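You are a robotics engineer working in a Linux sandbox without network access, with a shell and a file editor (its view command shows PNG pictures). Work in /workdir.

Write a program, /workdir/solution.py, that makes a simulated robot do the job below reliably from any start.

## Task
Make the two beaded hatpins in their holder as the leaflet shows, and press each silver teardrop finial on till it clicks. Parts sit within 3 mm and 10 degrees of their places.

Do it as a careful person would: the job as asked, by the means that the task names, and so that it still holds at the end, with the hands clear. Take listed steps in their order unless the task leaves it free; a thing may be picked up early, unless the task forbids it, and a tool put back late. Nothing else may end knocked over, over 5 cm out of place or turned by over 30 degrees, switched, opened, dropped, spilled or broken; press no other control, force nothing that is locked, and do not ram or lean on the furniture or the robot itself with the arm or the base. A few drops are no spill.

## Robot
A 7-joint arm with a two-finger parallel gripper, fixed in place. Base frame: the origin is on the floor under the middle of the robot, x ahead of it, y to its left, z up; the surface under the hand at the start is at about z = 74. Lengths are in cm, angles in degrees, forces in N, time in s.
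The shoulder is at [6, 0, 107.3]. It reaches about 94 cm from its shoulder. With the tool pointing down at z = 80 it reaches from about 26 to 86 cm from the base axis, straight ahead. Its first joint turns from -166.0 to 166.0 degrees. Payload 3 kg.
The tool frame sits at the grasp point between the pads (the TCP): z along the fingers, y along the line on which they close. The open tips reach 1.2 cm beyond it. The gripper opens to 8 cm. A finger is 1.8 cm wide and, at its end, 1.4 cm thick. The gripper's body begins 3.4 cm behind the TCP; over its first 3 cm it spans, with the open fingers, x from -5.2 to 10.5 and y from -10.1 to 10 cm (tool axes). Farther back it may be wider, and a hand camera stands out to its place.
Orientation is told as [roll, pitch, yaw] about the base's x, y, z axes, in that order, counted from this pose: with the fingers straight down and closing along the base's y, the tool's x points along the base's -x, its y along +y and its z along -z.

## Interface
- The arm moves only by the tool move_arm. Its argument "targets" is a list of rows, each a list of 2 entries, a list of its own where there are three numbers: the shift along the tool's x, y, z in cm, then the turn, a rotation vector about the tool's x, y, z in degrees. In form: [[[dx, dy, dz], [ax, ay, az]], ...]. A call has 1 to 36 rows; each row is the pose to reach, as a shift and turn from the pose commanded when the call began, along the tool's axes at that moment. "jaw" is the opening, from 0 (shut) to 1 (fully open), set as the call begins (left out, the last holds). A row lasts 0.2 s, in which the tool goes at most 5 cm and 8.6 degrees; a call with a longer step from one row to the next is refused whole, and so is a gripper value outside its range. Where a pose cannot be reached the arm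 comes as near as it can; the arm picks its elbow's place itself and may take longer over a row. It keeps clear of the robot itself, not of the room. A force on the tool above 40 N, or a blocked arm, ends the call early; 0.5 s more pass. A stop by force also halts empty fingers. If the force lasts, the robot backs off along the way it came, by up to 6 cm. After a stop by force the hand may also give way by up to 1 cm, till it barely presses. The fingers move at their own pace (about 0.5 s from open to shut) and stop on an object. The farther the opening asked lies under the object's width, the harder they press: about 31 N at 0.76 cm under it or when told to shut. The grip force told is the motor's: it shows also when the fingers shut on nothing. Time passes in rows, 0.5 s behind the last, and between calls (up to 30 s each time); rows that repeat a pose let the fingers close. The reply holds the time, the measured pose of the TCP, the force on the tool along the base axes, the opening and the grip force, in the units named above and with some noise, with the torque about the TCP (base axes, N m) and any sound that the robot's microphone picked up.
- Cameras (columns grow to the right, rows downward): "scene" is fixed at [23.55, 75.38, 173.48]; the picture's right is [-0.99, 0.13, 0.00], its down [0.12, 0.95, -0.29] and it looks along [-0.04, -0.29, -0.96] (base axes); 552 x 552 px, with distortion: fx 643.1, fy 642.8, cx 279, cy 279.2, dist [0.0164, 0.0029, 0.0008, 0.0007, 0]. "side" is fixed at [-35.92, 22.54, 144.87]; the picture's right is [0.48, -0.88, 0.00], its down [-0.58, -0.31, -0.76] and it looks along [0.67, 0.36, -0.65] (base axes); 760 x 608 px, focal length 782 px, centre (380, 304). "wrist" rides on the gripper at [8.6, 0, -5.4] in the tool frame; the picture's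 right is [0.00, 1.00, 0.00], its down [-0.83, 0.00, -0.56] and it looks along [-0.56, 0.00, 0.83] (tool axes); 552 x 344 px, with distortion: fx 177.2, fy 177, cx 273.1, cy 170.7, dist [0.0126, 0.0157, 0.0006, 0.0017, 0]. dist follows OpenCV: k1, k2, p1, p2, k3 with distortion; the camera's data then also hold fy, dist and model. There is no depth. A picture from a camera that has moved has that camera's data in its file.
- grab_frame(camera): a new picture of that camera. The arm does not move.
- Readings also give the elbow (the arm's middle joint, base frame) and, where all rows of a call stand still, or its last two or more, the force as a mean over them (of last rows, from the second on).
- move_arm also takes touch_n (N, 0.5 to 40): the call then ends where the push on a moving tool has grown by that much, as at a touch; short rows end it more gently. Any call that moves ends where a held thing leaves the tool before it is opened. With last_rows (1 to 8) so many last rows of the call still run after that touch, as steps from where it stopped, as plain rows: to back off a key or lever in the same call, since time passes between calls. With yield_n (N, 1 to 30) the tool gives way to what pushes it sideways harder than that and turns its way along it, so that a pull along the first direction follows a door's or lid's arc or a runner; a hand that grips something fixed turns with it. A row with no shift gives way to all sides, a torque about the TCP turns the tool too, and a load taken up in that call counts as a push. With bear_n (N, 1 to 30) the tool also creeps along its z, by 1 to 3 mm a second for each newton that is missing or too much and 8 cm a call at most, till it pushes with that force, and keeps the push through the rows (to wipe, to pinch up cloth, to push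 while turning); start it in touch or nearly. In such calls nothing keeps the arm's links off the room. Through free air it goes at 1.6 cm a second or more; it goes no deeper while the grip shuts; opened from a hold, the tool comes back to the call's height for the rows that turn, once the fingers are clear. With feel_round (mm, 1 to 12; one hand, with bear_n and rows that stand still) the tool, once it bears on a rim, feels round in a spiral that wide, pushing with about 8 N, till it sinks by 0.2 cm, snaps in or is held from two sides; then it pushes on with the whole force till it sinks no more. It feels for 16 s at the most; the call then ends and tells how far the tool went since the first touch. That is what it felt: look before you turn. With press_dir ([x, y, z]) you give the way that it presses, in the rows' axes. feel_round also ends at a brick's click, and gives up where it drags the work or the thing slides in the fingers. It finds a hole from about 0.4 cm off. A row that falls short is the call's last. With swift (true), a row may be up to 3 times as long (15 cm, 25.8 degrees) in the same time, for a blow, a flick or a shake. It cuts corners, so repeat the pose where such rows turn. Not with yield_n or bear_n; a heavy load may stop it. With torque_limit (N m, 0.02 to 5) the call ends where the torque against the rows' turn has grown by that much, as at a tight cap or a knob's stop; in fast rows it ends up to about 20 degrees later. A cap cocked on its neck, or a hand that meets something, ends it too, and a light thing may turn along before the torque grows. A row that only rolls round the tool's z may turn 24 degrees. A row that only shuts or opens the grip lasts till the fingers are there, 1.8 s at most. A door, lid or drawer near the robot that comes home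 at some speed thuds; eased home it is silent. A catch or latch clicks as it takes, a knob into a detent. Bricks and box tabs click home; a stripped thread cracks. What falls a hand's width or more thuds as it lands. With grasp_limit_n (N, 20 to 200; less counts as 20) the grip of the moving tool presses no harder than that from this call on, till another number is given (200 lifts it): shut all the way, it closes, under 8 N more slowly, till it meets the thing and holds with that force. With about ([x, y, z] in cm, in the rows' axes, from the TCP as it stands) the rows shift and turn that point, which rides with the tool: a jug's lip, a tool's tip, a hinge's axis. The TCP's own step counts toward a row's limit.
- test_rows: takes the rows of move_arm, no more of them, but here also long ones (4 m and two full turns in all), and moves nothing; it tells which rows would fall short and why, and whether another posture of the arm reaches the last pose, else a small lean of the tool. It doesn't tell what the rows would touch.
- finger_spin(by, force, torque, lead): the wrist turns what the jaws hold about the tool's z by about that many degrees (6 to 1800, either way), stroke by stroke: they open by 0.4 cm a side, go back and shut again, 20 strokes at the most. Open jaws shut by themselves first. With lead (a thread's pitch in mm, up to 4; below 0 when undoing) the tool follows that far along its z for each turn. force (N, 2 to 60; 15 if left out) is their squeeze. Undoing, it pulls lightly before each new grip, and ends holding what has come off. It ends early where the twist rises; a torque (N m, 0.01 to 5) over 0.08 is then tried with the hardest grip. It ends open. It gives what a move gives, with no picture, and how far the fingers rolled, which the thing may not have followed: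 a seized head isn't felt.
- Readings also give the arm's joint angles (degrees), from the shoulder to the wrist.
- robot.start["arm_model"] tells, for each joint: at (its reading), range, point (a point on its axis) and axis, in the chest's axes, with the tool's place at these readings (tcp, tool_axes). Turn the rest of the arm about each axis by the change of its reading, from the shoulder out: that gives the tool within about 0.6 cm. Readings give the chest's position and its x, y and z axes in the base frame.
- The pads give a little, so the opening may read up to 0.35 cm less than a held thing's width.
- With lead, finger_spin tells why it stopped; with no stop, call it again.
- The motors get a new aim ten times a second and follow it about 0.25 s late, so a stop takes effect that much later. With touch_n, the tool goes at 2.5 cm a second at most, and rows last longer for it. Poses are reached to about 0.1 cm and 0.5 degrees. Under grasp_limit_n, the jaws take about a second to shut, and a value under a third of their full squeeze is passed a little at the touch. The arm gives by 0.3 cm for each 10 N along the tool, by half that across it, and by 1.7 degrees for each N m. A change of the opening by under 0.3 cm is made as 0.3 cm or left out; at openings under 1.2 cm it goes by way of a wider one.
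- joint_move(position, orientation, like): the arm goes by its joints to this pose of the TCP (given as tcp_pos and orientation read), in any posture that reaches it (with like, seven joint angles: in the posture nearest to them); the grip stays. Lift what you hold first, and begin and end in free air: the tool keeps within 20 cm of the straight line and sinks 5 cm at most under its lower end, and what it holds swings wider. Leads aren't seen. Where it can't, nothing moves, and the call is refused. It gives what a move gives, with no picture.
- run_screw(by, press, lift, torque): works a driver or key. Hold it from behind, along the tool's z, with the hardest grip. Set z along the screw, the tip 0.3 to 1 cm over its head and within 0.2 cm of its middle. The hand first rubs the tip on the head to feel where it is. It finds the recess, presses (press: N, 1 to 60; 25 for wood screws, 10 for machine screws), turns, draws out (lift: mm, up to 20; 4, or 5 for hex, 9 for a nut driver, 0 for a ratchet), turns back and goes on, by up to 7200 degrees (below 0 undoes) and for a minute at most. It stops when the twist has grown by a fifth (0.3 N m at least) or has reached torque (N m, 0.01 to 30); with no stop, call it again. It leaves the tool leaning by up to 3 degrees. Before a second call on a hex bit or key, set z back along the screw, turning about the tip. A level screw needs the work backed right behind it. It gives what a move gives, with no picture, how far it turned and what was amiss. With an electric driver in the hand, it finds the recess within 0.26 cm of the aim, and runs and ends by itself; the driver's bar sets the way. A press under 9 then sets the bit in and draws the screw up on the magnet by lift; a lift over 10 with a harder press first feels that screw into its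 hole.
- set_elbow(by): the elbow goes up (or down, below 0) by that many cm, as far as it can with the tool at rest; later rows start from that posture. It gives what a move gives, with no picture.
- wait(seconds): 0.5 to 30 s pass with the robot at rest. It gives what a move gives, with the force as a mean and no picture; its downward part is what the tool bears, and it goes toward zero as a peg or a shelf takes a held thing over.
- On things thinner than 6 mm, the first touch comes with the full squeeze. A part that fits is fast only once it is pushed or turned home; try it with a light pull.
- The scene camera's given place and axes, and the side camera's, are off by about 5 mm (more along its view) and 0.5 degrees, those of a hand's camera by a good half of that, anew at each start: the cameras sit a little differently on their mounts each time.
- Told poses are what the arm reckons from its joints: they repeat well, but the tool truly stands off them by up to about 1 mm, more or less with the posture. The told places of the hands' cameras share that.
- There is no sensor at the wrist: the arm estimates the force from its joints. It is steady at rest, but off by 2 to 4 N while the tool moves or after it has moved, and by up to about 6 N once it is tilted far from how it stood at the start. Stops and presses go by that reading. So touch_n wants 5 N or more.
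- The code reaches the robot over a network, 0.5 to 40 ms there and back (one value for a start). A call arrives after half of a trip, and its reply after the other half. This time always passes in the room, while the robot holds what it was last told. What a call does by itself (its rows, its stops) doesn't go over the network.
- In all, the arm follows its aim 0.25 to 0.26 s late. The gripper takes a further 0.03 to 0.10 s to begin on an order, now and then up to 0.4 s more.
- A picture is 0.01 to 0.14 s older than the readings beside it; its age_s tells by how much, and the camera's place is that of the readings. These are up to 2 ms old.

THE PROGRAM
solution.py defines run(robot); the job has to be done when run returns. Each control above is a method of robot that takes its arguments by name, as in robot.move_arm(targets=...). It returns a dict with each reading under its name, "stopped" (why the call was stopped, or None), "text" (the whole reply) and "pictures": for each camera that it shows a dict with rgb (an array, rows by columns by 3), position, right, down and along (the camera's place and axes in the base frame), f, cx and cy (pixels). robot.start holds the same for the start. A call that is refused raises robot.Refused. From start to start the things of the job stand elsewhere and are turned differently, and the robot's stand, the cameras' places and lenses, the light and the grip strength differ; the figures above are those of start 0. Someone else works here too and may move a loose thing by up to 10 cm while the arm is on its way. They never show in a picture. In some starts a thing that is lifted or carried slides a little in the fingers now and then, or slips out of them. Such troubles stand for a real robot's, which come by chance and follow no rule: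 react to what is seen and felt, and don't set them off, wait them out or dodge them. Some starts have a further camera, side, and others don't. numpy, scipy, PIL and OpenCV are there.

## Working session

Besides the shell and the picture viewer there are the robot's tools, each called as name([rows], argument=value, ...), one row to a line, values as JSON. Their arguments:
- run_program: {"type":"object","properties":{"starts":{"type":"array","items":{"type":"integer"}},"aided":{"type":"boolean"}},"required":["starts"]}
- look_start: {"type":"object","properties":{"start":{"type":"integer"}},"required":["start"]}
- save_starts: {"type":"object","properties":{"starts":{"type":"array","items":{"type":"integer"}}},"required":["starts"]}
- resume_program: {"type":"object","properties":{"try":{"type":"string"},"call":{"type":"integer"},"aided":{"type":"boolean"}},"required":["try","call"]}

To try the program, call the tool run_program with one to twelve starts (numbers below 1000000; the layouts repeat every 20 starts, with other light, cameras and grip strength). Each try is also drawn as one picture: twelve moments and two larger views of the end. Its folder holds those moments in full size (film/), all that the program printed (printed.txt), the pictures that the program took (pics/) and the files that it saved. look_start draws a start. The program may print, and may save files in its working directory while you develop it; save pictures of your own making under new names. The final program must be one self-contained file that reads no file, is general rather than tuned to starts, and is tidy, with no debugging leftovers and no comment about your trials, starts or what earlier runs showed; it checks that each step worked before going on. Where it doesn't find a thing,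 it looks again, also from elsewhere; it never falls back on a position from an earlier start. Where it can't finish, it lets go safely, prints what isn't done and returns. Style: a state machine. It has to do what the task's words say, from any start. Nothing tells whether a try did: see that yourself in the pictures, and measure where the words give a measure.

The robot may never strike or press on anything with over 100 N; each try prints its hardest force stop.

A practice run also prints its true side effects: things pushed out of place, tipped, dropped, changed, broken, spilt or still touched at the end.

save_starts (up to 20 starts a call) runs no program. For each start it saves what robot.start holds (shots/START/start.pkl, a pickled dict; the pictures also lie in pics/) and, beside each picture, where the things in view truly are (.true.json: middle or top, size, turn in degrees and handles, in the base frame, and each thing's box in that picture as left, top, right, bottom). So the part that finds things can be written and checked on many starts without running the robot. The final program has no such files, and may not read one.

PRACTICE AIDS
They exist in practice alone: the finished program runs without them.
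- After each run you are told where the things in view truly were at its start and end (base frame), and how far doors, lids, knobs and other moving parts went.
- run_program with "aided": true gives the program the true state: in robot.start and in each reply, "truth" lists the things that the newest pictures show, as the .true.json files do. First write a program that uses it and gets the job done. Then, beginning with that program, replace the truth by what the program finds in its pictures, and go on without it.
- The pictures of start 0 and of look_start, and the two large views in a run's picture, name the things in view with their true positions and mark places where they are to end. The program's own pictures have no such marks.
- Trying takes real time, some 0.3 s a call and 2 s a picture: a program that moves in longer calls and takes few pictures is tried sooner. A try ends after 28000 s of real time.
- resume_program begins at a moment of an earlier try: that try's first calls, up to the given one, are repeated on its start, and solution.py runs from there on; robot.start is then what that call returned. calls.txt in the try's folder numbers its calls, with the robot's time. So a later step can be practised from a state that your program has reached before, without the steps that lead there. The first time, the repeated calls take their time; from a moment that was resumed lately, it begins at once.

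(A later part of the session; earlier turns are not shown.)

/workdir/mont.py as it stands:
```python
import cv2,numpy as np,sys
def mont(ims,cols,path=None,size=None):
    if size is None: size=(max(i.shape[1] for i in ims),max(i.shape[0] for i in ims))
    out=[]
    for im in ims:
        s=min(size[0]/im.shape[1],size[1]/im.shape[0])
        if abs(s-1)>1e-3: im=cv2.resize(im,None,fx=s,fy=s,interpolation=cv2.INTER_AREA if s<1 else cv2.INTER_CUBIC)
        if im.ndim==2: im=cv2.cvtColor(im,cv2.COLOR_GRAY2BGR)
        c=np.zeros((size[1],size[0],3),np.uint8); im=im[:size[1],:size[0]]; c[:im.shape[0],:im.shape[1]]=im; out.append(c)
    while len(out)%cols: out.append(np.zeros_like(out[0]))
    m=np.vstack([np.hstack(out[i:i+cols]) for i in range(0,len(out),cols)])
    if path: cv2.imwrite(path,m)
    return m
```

View /workdir/v/scenes0.png

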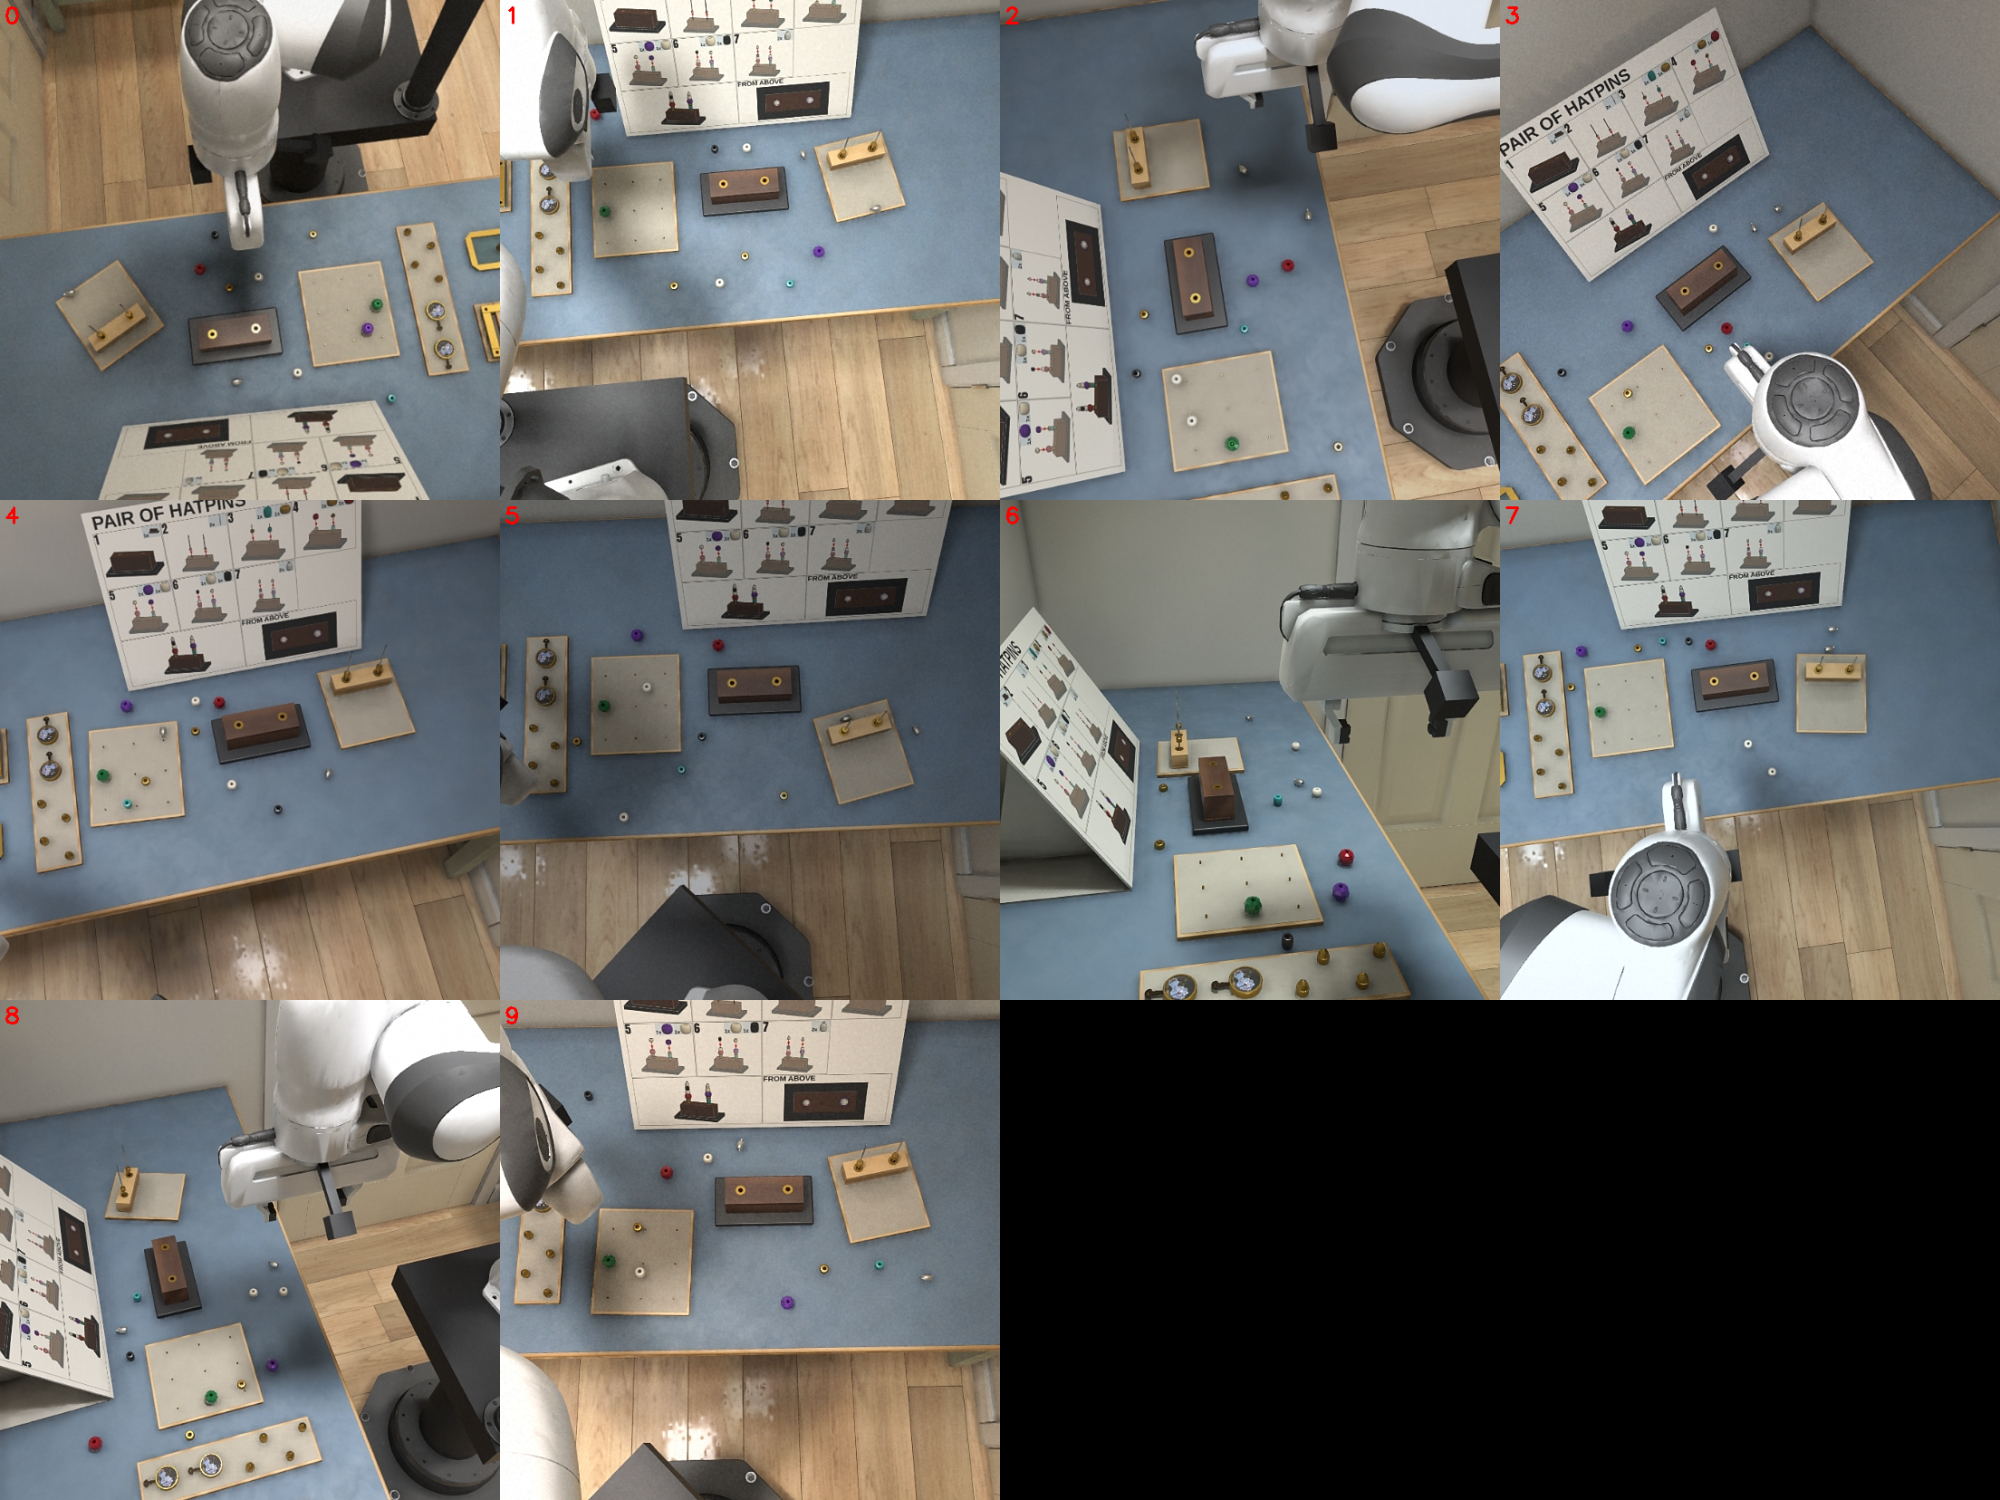

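View /workdir/v/scenes1.png

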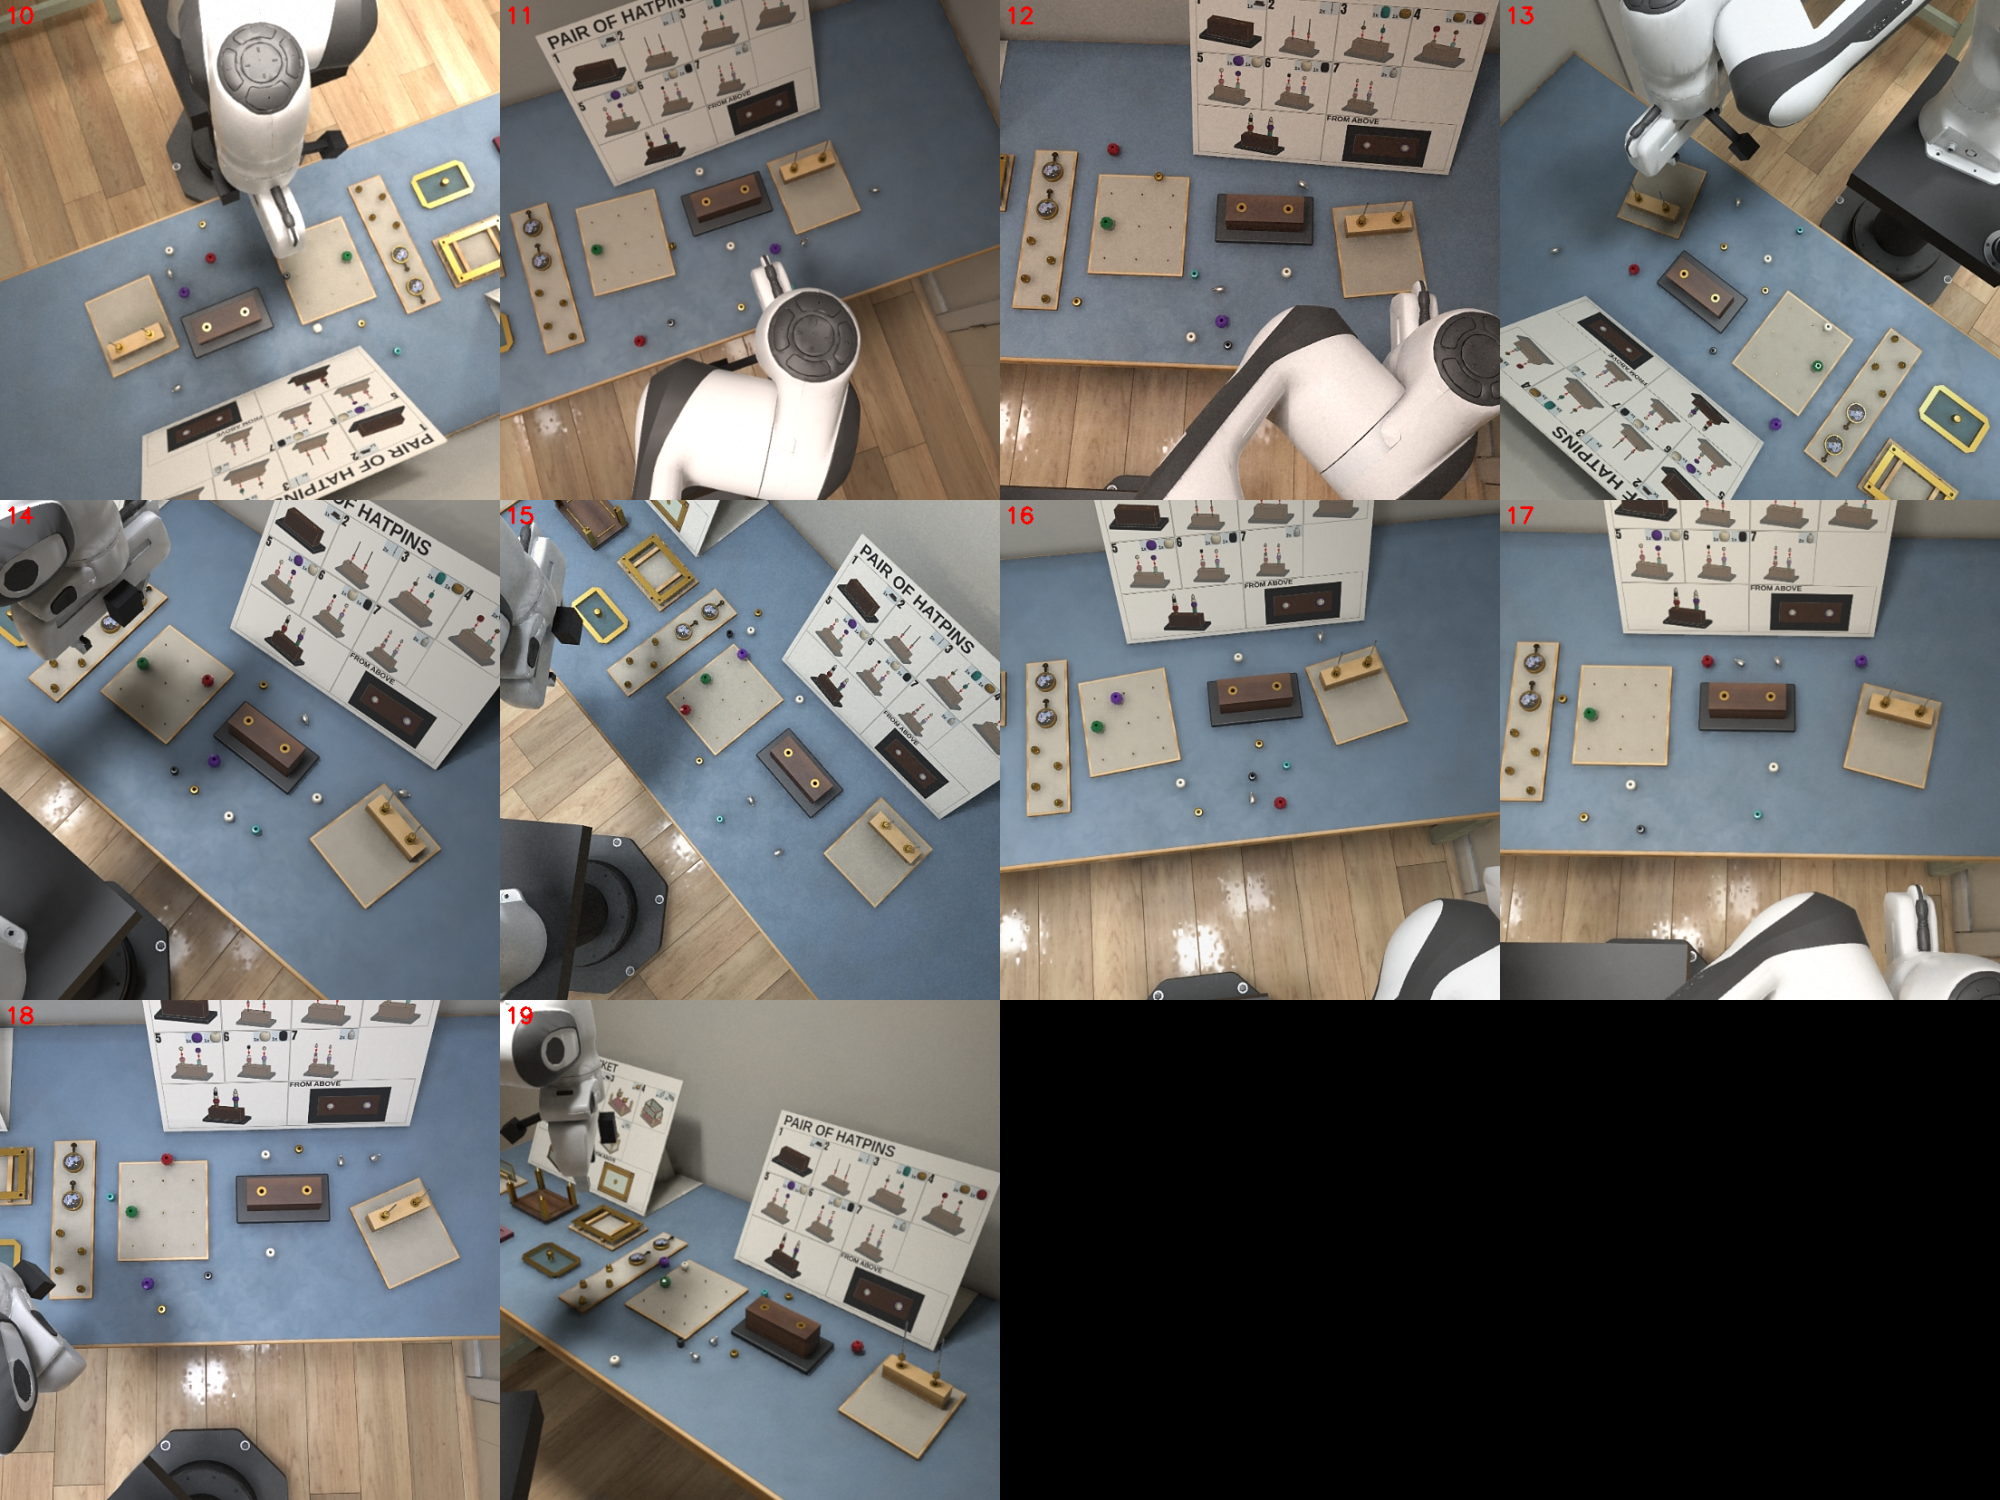

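```bash
cd /workdir; cat > truth.py <<'E'
import json,glob
def truth(i):
    out=[]
    for f in sorted(glob.glob(f'shots/{i}/pics/*.true.json')):
        for t in json.load(open(f))['things']:
            if not any(o['name']==t['name'] and o['centre']==t['centre'] for o in out): out.append(t)
    return sorted(out,key=lambda t:t['name'])
if __name__=='__main__':
    for i in range(20):
        print('==',i)
        print(' | '.join(f"{t['name'].split()[0][:5]}{t['name'].split()[-1][:2]} {t['centre'][0]},{t['centre'][1]},{t['centre'][2]} y{t['yaw']:.0f}"+(f" T{t['tilt']}" if t['tilt'] else '') for t in truth(i)))
E
python3 truth.py
```

```text
== 0
barrebe 25.8,39.8,74.8 y153 | barrebe 0.0,72.2,74.8 y-6 | beadbo 4.5,57.0,74.6 y0 | facetbe 29.2,45.9,75.0 y-8 | facetbe 1.9,60.4,75.8 y-19 | flutebe 24.4,49.8,74.4 y83 | flutebe 8.1,42.0,74.4 y149 | glasspe 14.8,66.1,74.7 y-19 | glasspe 19.1,48.7,74.7 y-90 | hatpiha 41.5,53.3,80.8 y119 T2 | hatpiha 46.4,56.0,80.8 y119 T2 | hatpiho 24.5,58.5,76.8 y0 | pinbo 45.7,51.8,75.8 y29 | sparebe -0.5,56.5,75.8 y90 | teardfi 52.4,47.3,75.4 y9 T90 | teardfi 24.9,66.1,74.6 y-176 T90
== 1
acornnu -3.7,45.2,75.7 y90 | barrebe 24.8,62.1,74.8 y-67 | barrebe 36.0,35.8,74.8 y141 | beadbo 9.5,52.0,74.6 y0 | bluebch -5.5,54.7,75.4 y0 | facetbe 3.2,70.8,75.0 y65 | facetbe 41.7,41.0,75.0 y-37 | flutebe 28.6,41.5,74.4 y-2 | flutebe 15.8,37.3,74.4 y-177 | glasspe 23.8,37.0,74.7 y-114 | glasspe 30.7,61.8,74.7 y-136 | hatpiha 47.3,57.5,80.8 y99 T2 | hatpiha 52.9,58.5,80.8 y99 T2 | sparebe 4.5,51.5,75.8 y90 | teardfi 52.6,48.0,75.4 y-173 T90 | teardfi 41.0,59.5,74.6 y14 T94
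== 2
barrebe 6.9,74.3,74.8 y-56 | barrebe 10.8,57.0,74.8 y-90 | facetbe 19.7,48.5,75.0 y-118 | facetbe 18.2,54.5,75.0 y29 | flutebe -8.5,46.3,74.4 y8 | flutebe 15.8,72.2,74.4 y-14 | glasspe -1.3,66.9,75.5 y-6 | glasspe 5.0,68.3,75.5 y-86 | hatpiha 38.9,69.7,80.8 y90 T2 | hatpiha 44.5,69.7,80.8 y90 T2 | hatpiho 19.5,63.5,76.8 y0 | pinbo 41.8,66.3,75.8 y0 | teardfi 27.9,43.6,74.6 y-6 T90 | teardfi 37.8,53.0,74.6 y31 T90
== 3
acornnu -13.7,54.0,75.7 y90 | barrebe -8.2,71.6,74.8 y92 | barrebe 18.6,55.2,74.8 y-22 | beadbo 0.0,56.6,74.6 y-2 | facetbe 17.9,59.9,75.0 y25 | facetbe 4.9,71.2,75.0 y-47 | flutebe 13.4,59.2,74.4 y151 | flutebe -1.6,61.7,75.2 y-51 | glasspe 27.8,76.4,74.7 y76 | glasspe 20.5,51.6,74.7 y-157 | hatpiha 37.7,64.2,80.8 y86 T2 | hatpiha 43.3,63.8,80.8 y86 T2 | hatpiho 19.5,68.5,76.8 y0 | sparebe -5.0,56.3,75.8 y88 | teardfi 40.1,72.0,74.6 y5 T90 | teardfi 33.8,72.0,74.6 y74 T90
== 4
acornnu 25.0,44.3,75.7 y45 | acornnu 24.6,49.1,75.7 y45 | acornnu 29.3,48.7,75.7 y45 | acornnu 29.0,53.5,75.7 y45 | barrebe 48.9,21.4,74.8 y42 | barrebe 36.4,41.8,75.6 y-107 | facetbe 59.6,40.1,75.0 y40 | facetbe 50.4,53.1,75.0 y-23 | flutebe 53.1,40.6,74.4 y87 | flutebe 41.2,41.9,75.2 y25 | glasspe 48.4,30.0,74.7 y7 | glasspe 57.7,43.7,74.7 y62 | hatpiha 73.8,23.8,80.8 y47 T2 | hatpiha 77.9,19.9,80.8 y47 T2 | teardfi 49.7,44.7,75.4 y-143 T90 | teardfi 58.5,17.8,74.6 y-166 T90
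== 5
acornnu 14.4,47.9,75.7 y45 | acornnu 18.7,52.3,75.7 y45 | acornnu 14.0,52.6,75.7 y45 | acornnu 18.4,57.0,75.7 y45 | barrebe 36.3,35.6,74.8 y70 | barrebe 30.0,34.2,74.8 y95 | facetbe 49.7,44.5,75.0 y-134 | facetbe 41.6,55.9,75.0 y144 | flutebe 21.7,50.4,74.4 y104 T180 | flutebe 38.3,19.0,74.4 y0 | glasspe 36.1,48.0,75.5 y112 | glasspe 18.0,35.7,74.7 y21 | hatpiha 52.0,18.7,80.8 y58 T2 | hatpiha 56.8,15.8,80.8 y58 T2 | teardfi 61.5,10.3,74.6 y157 T94 | teardfi 54.5,20.1,75.4 y168 T90
== 6
acornnu -3.7,44.0,75.7 y90 | acornnu -3.7,50.2,75.7 y90 | acornnu -7.3,47.1,75.7 y90 | acornnu -7.3,53.3,75.7 y90 | barrebe -0.5,53.4,74.8 y64 | barrebe 28.2,48.9,74.8 y67 | facetbe 12.7,42.6,75.0 y-160 | facetbe 6.2,45.3,75.0 y74 | flutebe 19.9,67.3,74.4 y-14 | flutebe 35.3,66.7,74.4 y-168 | glasspe 46.4,41.9,74.7 y-124 | glasspe 29.8,42.2,74.7 y143 | hatpiha 42.9,63.5,80.8 y89 T2 | hatpiha 48.5,63.4,80.8 y89 T2 | teardfi 33.8,44.3,74.6 y35 T90 | teardfi 61.1,48.4,74.6 y-52 T90
== 7
acornnu -3.7,54.0,75.7 y90 | barrebe 22.0,78.1,74.8 y32 | barrebe 17.2,78.6,74.8 y-160 | facetbe 26.0,76.8,75.0 y-11 | facetbe 1.9,78.7,75.0 y146 | flutebe 12.3,78.1,74.4 y28 | flutebe -0.8,72.3,74.4 y-32 | glasspe 30.5,57.3,74.7 y54 | glasspe 34.1,51.6,74.7 y-156 | hatpiha 44.7,68.5,80.8 y82 T2 | hatpiha 50.2,67.7,80.8 y82 T2 | hatpiho 29.5,68.5,76.8 y0 | teardfi 49.4,76.9,74.6 y-6 T90 | teardfi 48.1,73.3,74.6 y101 T90
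== 8
acornnu -8.7,49.0,75.7 y90 | acornnu -8.7,55.2,75.7 y90 | barrebe 10.5,73.1,74.8 y73 | barrebe 21.8,70.3,74.8 y124 | beadbo 4.5,62.0,74.6 y0 | facetbe -2.7,80.1,75.0 y-66 | facetbe 2.5,50.5,75.0 y64 | flutebe 0.5,56.3,75.2 y-74 | flutebe -5.1,66.0,74.4 y117 T180 | glasspe 16.0,44.4,74.7 y154 | glasspe 17.2,49.8,74.7 y167 | hatpiha 44.9,69.1,80.8 y72 T2 | hatpiha 50.2,67.4,80.8 y72 T2 | sparebe -0.5,61.5,75.8 y90 | teardfi 16.0,74.0,74.6 y82 T90 | teardfi 22.6,44.4,74.6 y49 T90
== 9
acornnu 25.8,52.3,75.7 y45 | acornnu 21.4,47.9,75.7 y45 | barrebe 48.3,68.5,74.8 y14 | barrebe 59.8,14.5,74.8 y-32 | beadbo 35.1,41.3,74.6 y-47 | facetbe 47.7,49.1,75.0 y-53 | facetbe 45.7,20.6,75.0 y174 | flutebe 53.6,20.2,74.4 y-6 | flutebe 38.1,45.7,75.2 y179 | glasspe 33.4,40.0,75.5 y-81 | glasspe 54.1,46.2,74.7 y-127 | hatpiha 68.5,27.1,80.8 y56 T2 | hatpiha 73.1,24.0,80.8 y56 T2 | sparebe 31.3,44.6,75.8 y43 | teardfi 59.6,44.2,74.6 y29 T90 | teardfi 63.4,8.1,74.6 y135 T90
== 10
acornnu -8.7,55.2,75.7 y90 | barrebe 11.0,59.7,75.6 y-145 | barrebe -2.2,79.8,74.8 y62 | beadbo 4.1,60.8,74.6 y-1 | facetbe 23.0,51.0,75.0 y169 | facetbe 29.9,55.4,75.0 y34 | flutebe 22.1,44.0,74.4 y167 | flutebe 1.6,72.9,74.4 y-52 | glasspe 9.5,70.6,74.8 y-25 T103 | glasspe 29.7,46.7,74.7 y-26 | hatpiha 37.9,60.6,80.8 y93 T2 | hatpiha 43.5,60.8,80.8 y93 T2 | hatpiho 24.5,63.5,76.8 y0 | sparebe -0.9,60.4,75.8 y89 | teardfi 37.4,71.1,74.6 y13 T90 | teardfi 31.2,50.9,74.6 y0 T90
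== 11
acornnu -3.7,54.0,75.7 y90 | barrebe 13.2,50.7,74.8 y6 | barrebe 35.4,49.8,74.8 y20 | beadbo 9.6,67.7,74.6 y-3 | facetbe 7.2,49.4,75.0 y179 | facetbe 35.1,57.4,75.0 y106 | flutebe 17.5,64.0,74.7 y-98 T58 | flutebe 25.9,49.4,74.4 y9 | glasspe 27.6,60.6,74.7 y20 | glasspe 26.6,76.0,74.7 y82 | hatpiha 42.8,69.7,80.8 y92 T2 | hatpiha 48.4,69.9,80.8 y92 T2 | hatpiho 29.5,68.5,76.8 y0 | pinbo 45.9,66.4,75.8 y2 | teardfi 56.4,62.1,74.6 y164 T90 | teardfi 40.8,57.1,74.5 y-110 T111
== 12
barrebe 19.7,42.9,74.8 y79 | barrebe 13.9,53.8,74.8 y-105 | facetbe -1.0,74.8,75.0 y-96 | facetbe 18.5,46.5,75.0 y92 | flutebe 7.0,70.1,75.2 y124 | flutebe -4.1,48.9,74.4 y62 | glasspe 14.0,44.0,74.7 y66 | glasspe 28.2,54.7,74.7 y179 | hatpiha 39.4,62.3,80.8 y97 T2 | hatpiha 44.9,63.0,80.8 y97 T2 | hatpiho 24.5,63.5,76.8 y0 | pinbo 42.7,59.3,75.8 y7 | teardfi 30.6,69.6,74.6 y-38 T90 | teardfi 17.6,51.6,74.6 y-176 T90
== 13
barrebe 15.9,65.8,74.8 y164 | barrebe 17.1,37.9,74.8 y-58 | beadbo 4.5,57.0,74.6 y0 | facetbe 37.2,63.1,75.0 y-50 | facetbe -0.6,68.9,75.0 y56 | flutebe 26.7,49.2,74.4 y14 | flutebe 15.3,51.2,74.4 y173 | glasspe 2.1,49.7,75.5 y64 | glasspe 18.6,46.1,74.7 y-60 | hatpiha 39.2,50.6,80.8 y107 T2 | hatpiha 44.5,52.3,80.8 y107 T2 | hatpiho 24.5,58.5,76.8 y0 | pinbo 43.0,48.2,75.8 y17 | teardfi 30.0,40.7,74.6 y113 T90 | teardfi 51.6,69.4,74.6 y-119 T90
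== 14
acornnu -18.7,45.2,75.7 y90 | acornnu -18.7,39.0,75.7 y90 | barrebe 6.2,41.0,74.8 y38 | barrebe 22.1,41.9,74.8 y-23 | beadbo -5.5,52.0,74.6 y0 | facetbe 0.0,56.0,75.8 y79 | facetbe 9.9,46.2,75.0 y-21 | flutebe 10.5,40.8,74.4 y171 | flutebe 7.1,61.9,74.4 y-52 | glasspe 17.6,40.9,74.7 y-63 | glasspe 26.0,51.8,74.7 y6 | hatpiha 35.1,55.8,80.8 y76 T2 | hatpiha 40.5,54.5,80.8 y76 T2 | sparebe -10.5,51.5,75.8 y90 | teardfi 36.0,61.2,74.6 y116 T94 | teardfi 16.5,61.2,74.6 y-32 T90
== 15
acornnu 21.4,48.7,75.7 y44 | acornnu 21.1,53.4,75.7 y44 | acornnu 25.8,53.0,75.7 y44 | acornnu 25.5,57.8,75.7 y44 | barrebe 39.7,60.8,74.8 y142 T180 | barrebe 41.3,24.7,74.8 y-110 | facetbe 33.0,44.5,75.8 y23 | facetbe 42.6,56.4,75.8 y-87 | flutebe 36.4,35.2,74.4 y60 | flutebe 44.8,65.8,74.4 y-76 | glasspe 43.8,61.8,74.7 y139 | glasspe 54.2,48.7,74.7 y145 | hatpiha 70.4,26.0,80.8 y48 T2 | hatpiha 74.6,22.2,80.8 y48 T2 | teardfi 52.6,19.9,74.6 y37 T90 | teardfi 46.8,28.4,74.6 y-64 T90
== 16
barrebe 17.6,55.0,74.8 y-179 | barrebe 23.4,56.3,74.8 y-35 | facetbe 21.6,50.1,75.0 y139 | facetbe -3.6,70.8,75.8 y10 | flutebe 19.3,60.6,74.4 y-92 | flutebe 8.4,50.2,74.4 y-2 | glasspe 17.6,76.5,74.7 y-33 | glasspe 5.9,55.2,74.7 y-82 | hatpiha 33.2,70.3,80.8 y103 T2 | hatpiha 38.7,71.5,80.8 y103 T2 | teardfi 32.3,78.9,74.6 y-101 T90 | teardfi 17.2,51.7,74.6 y96 T90
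== 17
barrebe 8.6,38.3,74.8 y-12 | barrebe 26.3,40.8,74.8 y175 | facetbe 17.8,66.3,75.0 y97 | facetbe 43.1,66.7,75.0 y123 | flutebe -5.5,59.5,74.4 y-165 | flutebe -0.3,40.1,74.4 y-158 | glasspe 6.6,45.2,74.7 y-1 | glasspe 28.8,48.4,74.7 y174 | hatpiha 46.0,58.2,80.8 y75 T2 | hatpiha 51.4,56.8,80.8 y75 T2 | teardfi 29.5,66.5,74.6 y-73 T90 | teardfi 22.9,66.4,74.6 y147 T90
== 18
acornnu 28.5,47.9,75.7 y45 | acornnu 28.2,52.6,75.7 y45 | acornnu 32.9,52.2,75.7 y45 | acornnu 32.5,57.0,75.7 y45 | barrebe 44.3,34.5,74.8 y17 | barrebe 42.5,55.5,74.8 y140 | facetbe 53.5,53.1,75.8 y150 | facetbe 36.6,40.7,75.0 y-86 | flutebe 35.2,36.2,74.4 y172 | flutebe 70.5,38.6,74.4 y-79 | glasspe 65.7,41.9,74.7 y84 | glasspe 54.1,29.8,74.7 y-67 | hatpiha 70.5,20.4,80.8 y68 T2 | hatpiha 75.7,18.2,80.8 y68 T2 | teardfi 78.4,28.2,74.6 y-19 T90 | teardfi 73.9,32.1,74.6 y44 T90
== 19
acornnu 21.4,40.8,75.7 y45 | acornnu 25.8,45.2,75.7 y45 | acornnu 21.1,45.5,75.7 y45 | barrebe 38.5,28.5,74.8 y9 | barrebe 53.9,39.3,74.8 y-170 | facetbe 67.0,23.7,75.0 y72 | facetbe 35.8,51.2,75.0 y139 | flutebe 47.0,25.2,74.4 y58 | flutebe 58.2,38.5,74.4 y61 | glasspe 28.0,25.6,74.7 y-26 | glasspe 39.8,48.7,75.5 y-164 | hatpiha 71.4,16.4,80.8 y42 T2 | hatpiha 75.2,12.3,80.8 y42 T2 | sparebe 36.1,43.8,75.8 y45 | teardfi 44.0,28.7,74.6 y53 T90 | teardfi 40.5,25.3,74.6 y125 T90
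```

```bash
cd /workdir; python3 -c "
from mont import *
ims=[cv2.putText(cv2.imread(f'shots/{i}/pics/000_side.png'),str(i),(5,25),0,0.8,(0,0,255),2) for i in range(20)]
mont(ims,5,f'v/sides.png',(400,320))
"
```

```text
(no output)
```

View /workdir/v/sides.png

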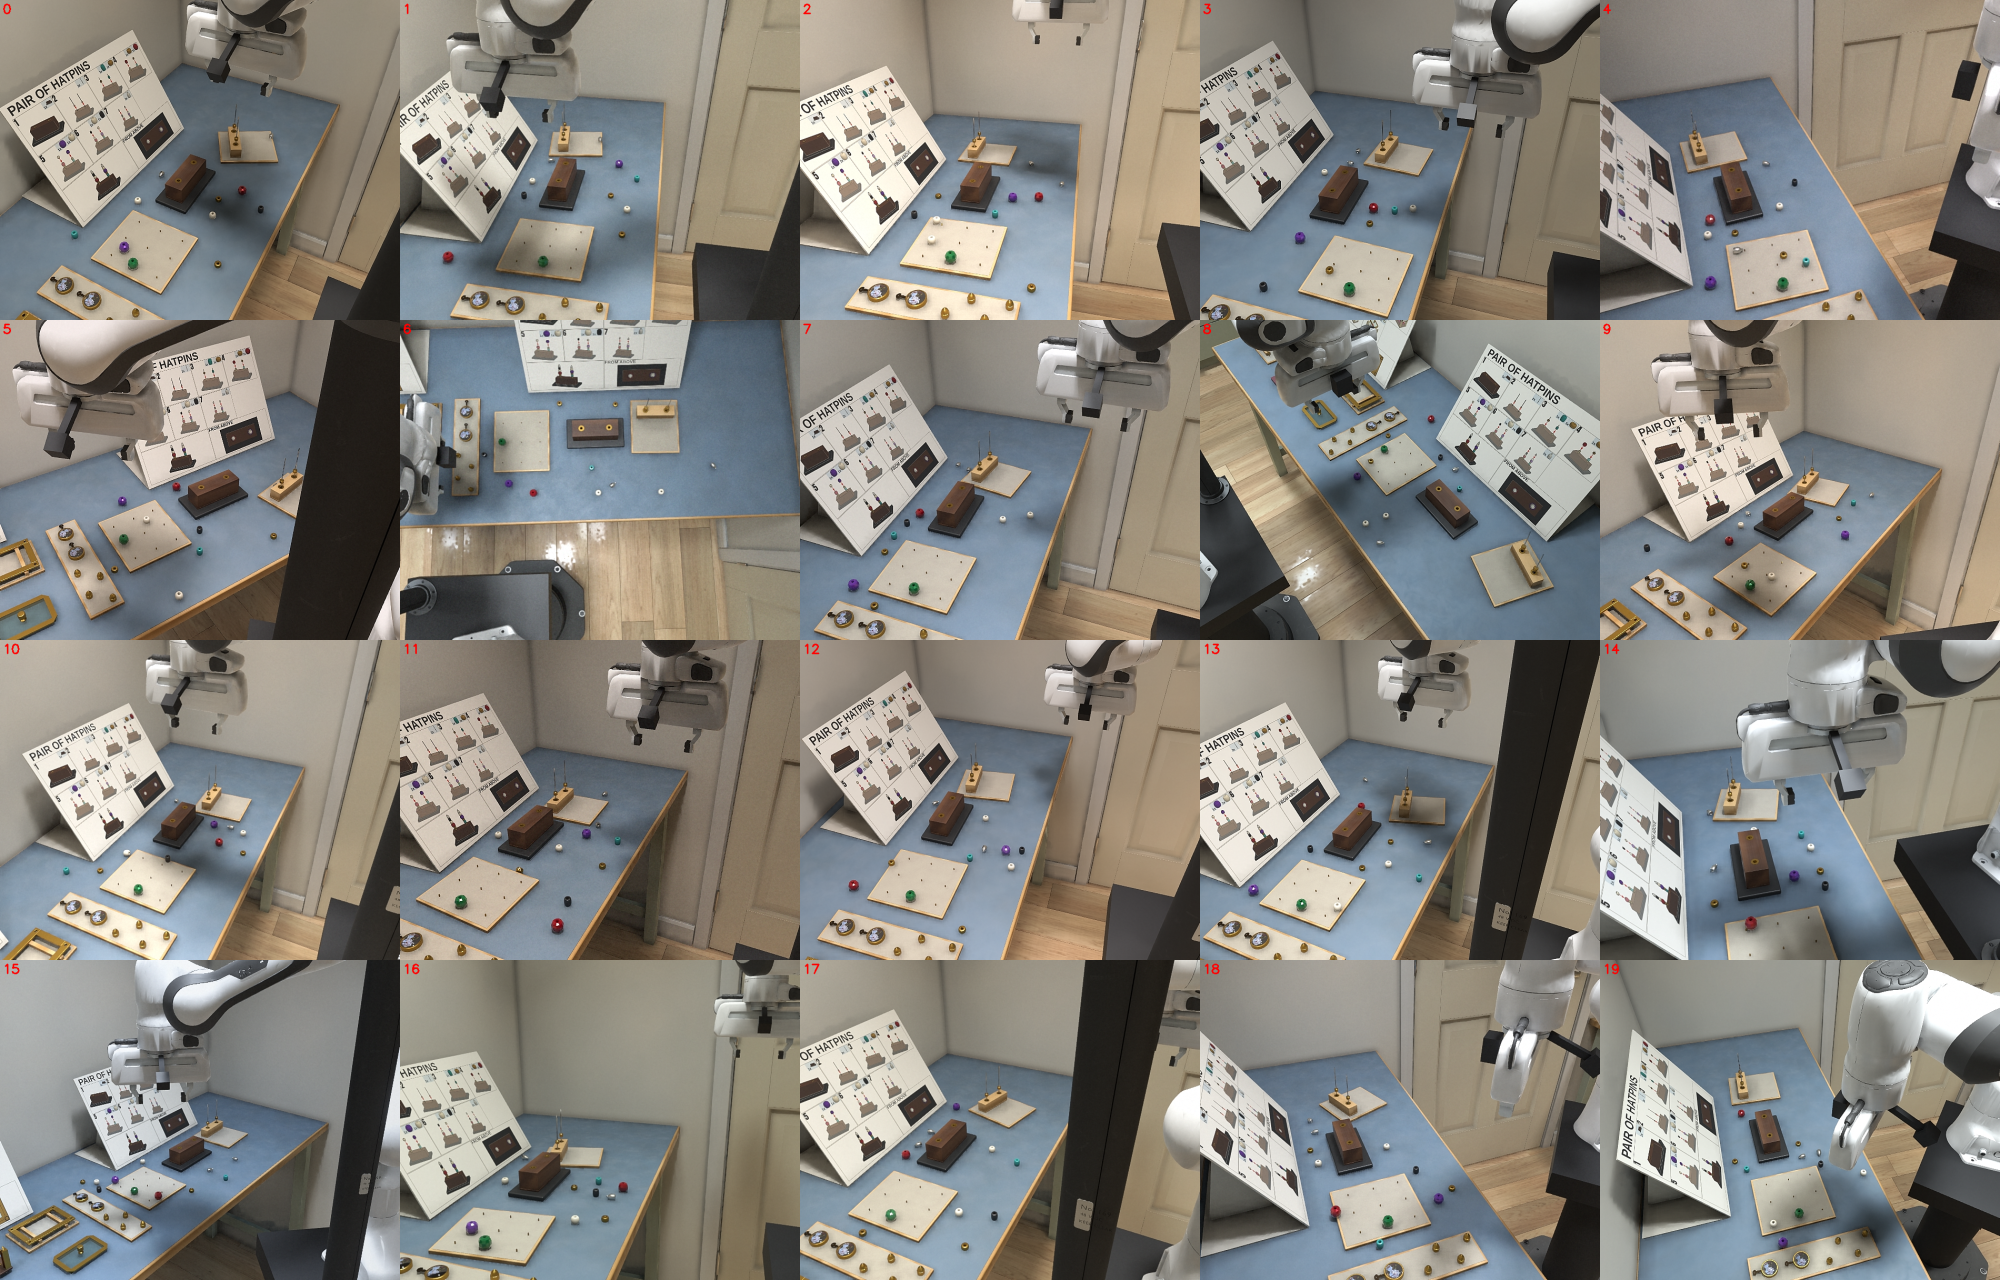

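```bash
cd /workdir; python3 -c "
from mont import *
a=cv2.imread('shots/12/pics/000_scene.png')[0:200,200:552]
b=cv2.imread('shots/4/pics/000_scene.png')[0:220,80:420]
cv2.imwrite('v/a.png',cv2.resize(a,None,fx=5,fy=5,interpolation=cv2.INTER_CUBIC))
c=cv2.imread('shots/0/pics/000_side.png')[50:440,0:360]
cv2.imwrite('v/b.png',cv2.resize(c,None,fx=4,fy=4,interpolation=cv2.INTER_CUBIC))
"
```

```text
(no output)
```

View /workdir/v/a.png

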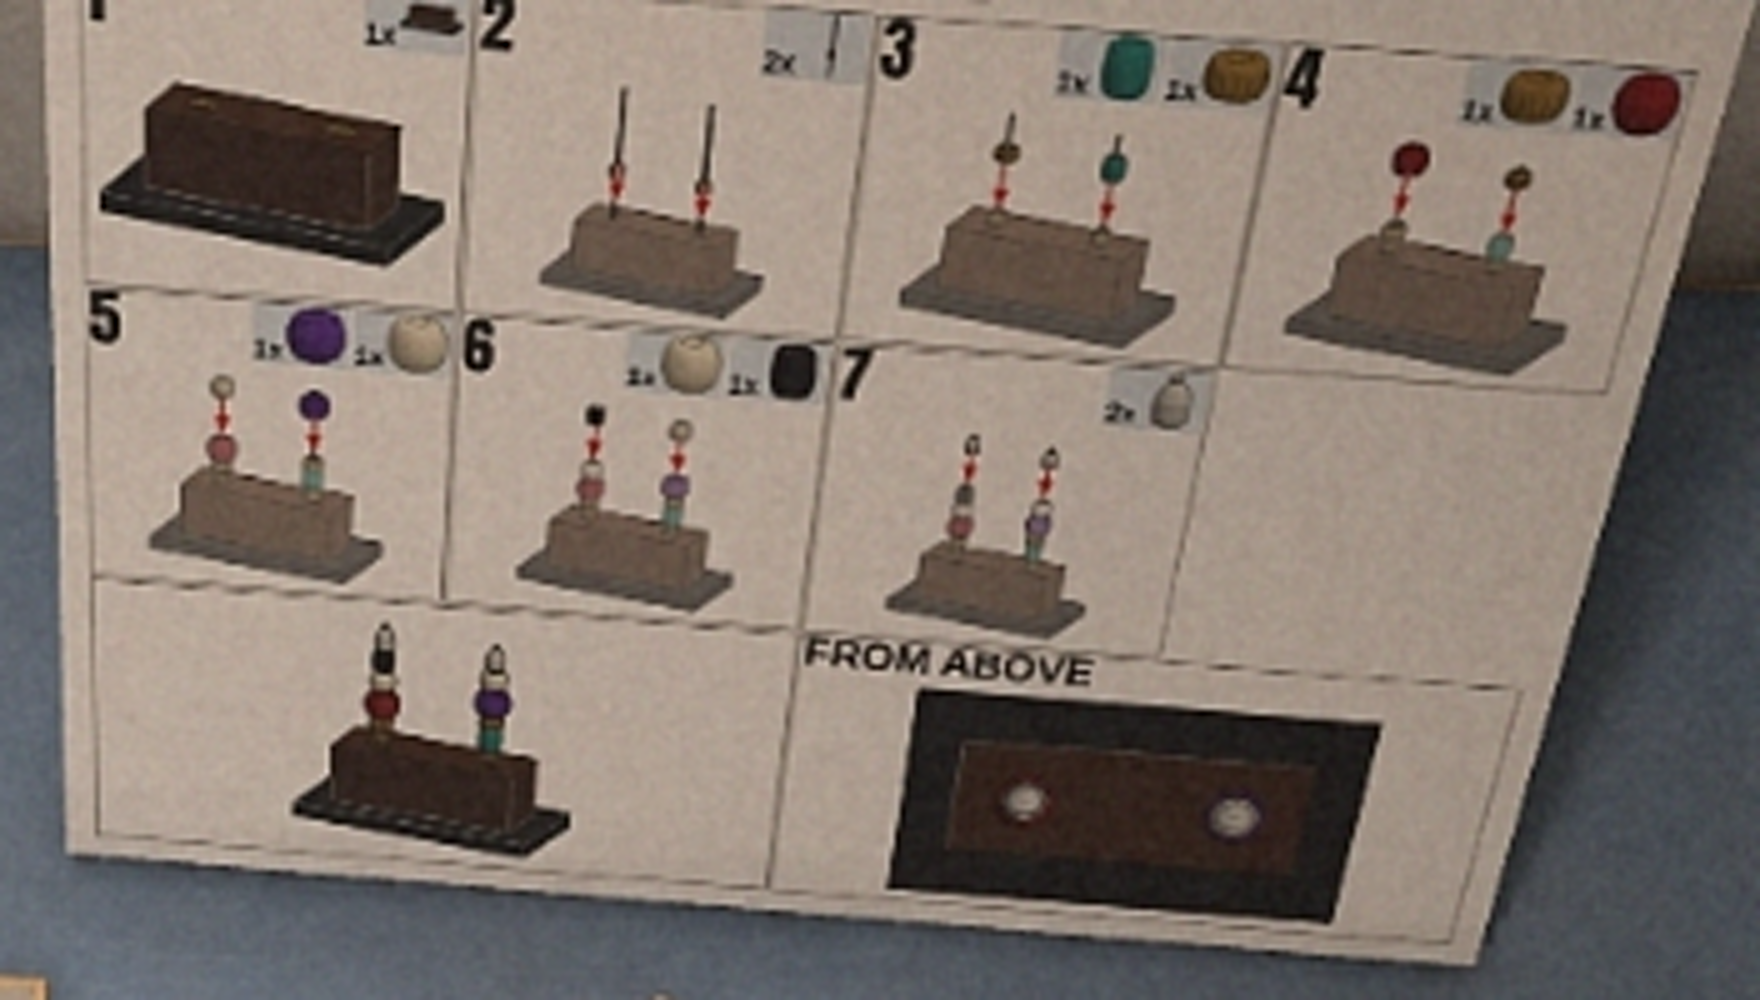

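View /workdir/v/b.png

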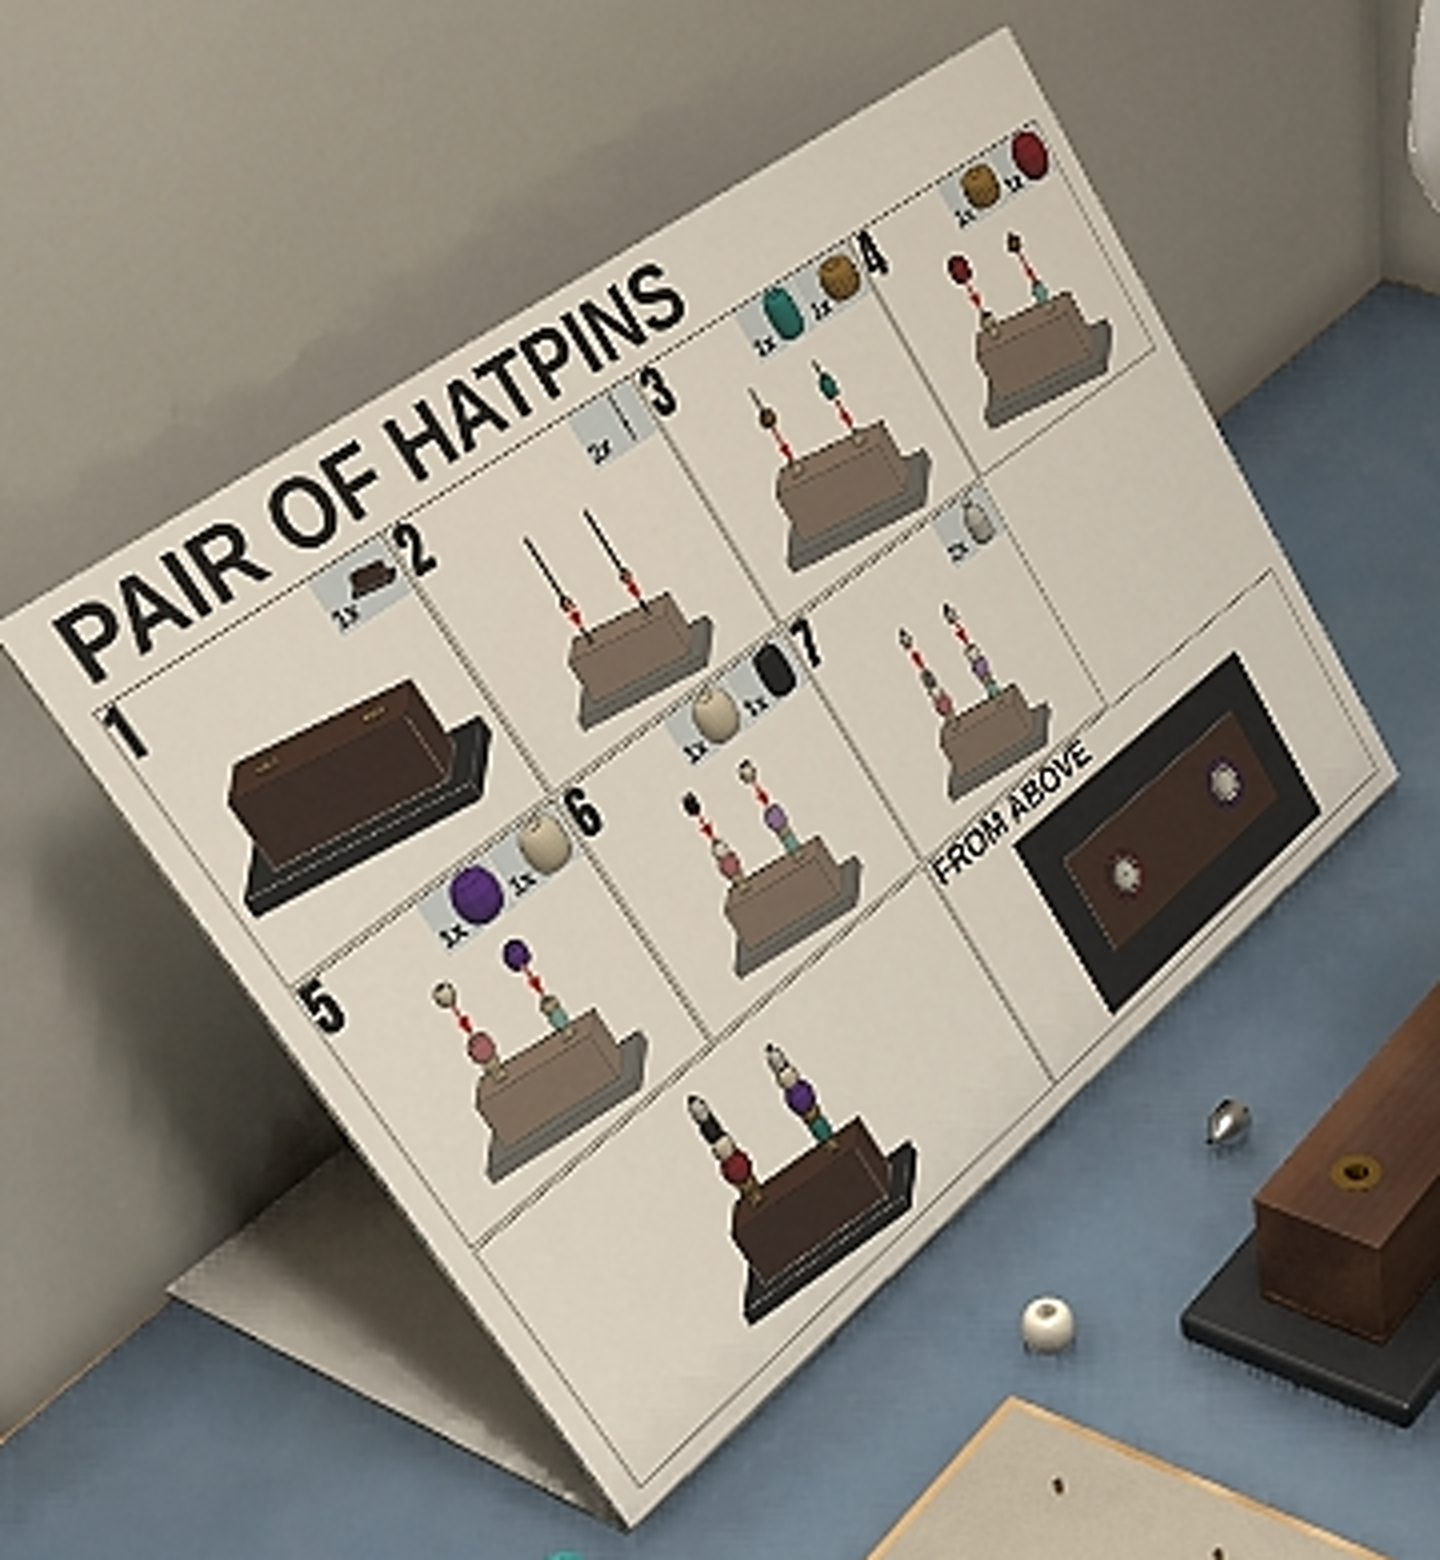

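look_start(start=12)

```text
clock: 0.0
tcp_pos: [40.58, 33.86, 99.41]
orientation: [0.0, 0.0, 0.0]
ft_force: [0.0, 0.0, 0.0]
ft_torque: [0.0, 0.0, 0.0]
opening: 8.01
grip_force: 0.1
joint angles: [43.9, -5.1, 0.5, 136.8, 0.0, 48.3, 44.4]
elbow: [9.91, 3.78, 139.5]
chest position: [0.02, 0.03, 107.31]
chest axes: [[1.0, 0.0, 0.0], [0.0, 1.0, 0.0], [0.0, 0.0, 1.0]]
pictures: runs/002_start12/pics/000_scene.png, runs/002_start12/pics/000_wrist.png, runs/002_start12/pics/000_side.png
```

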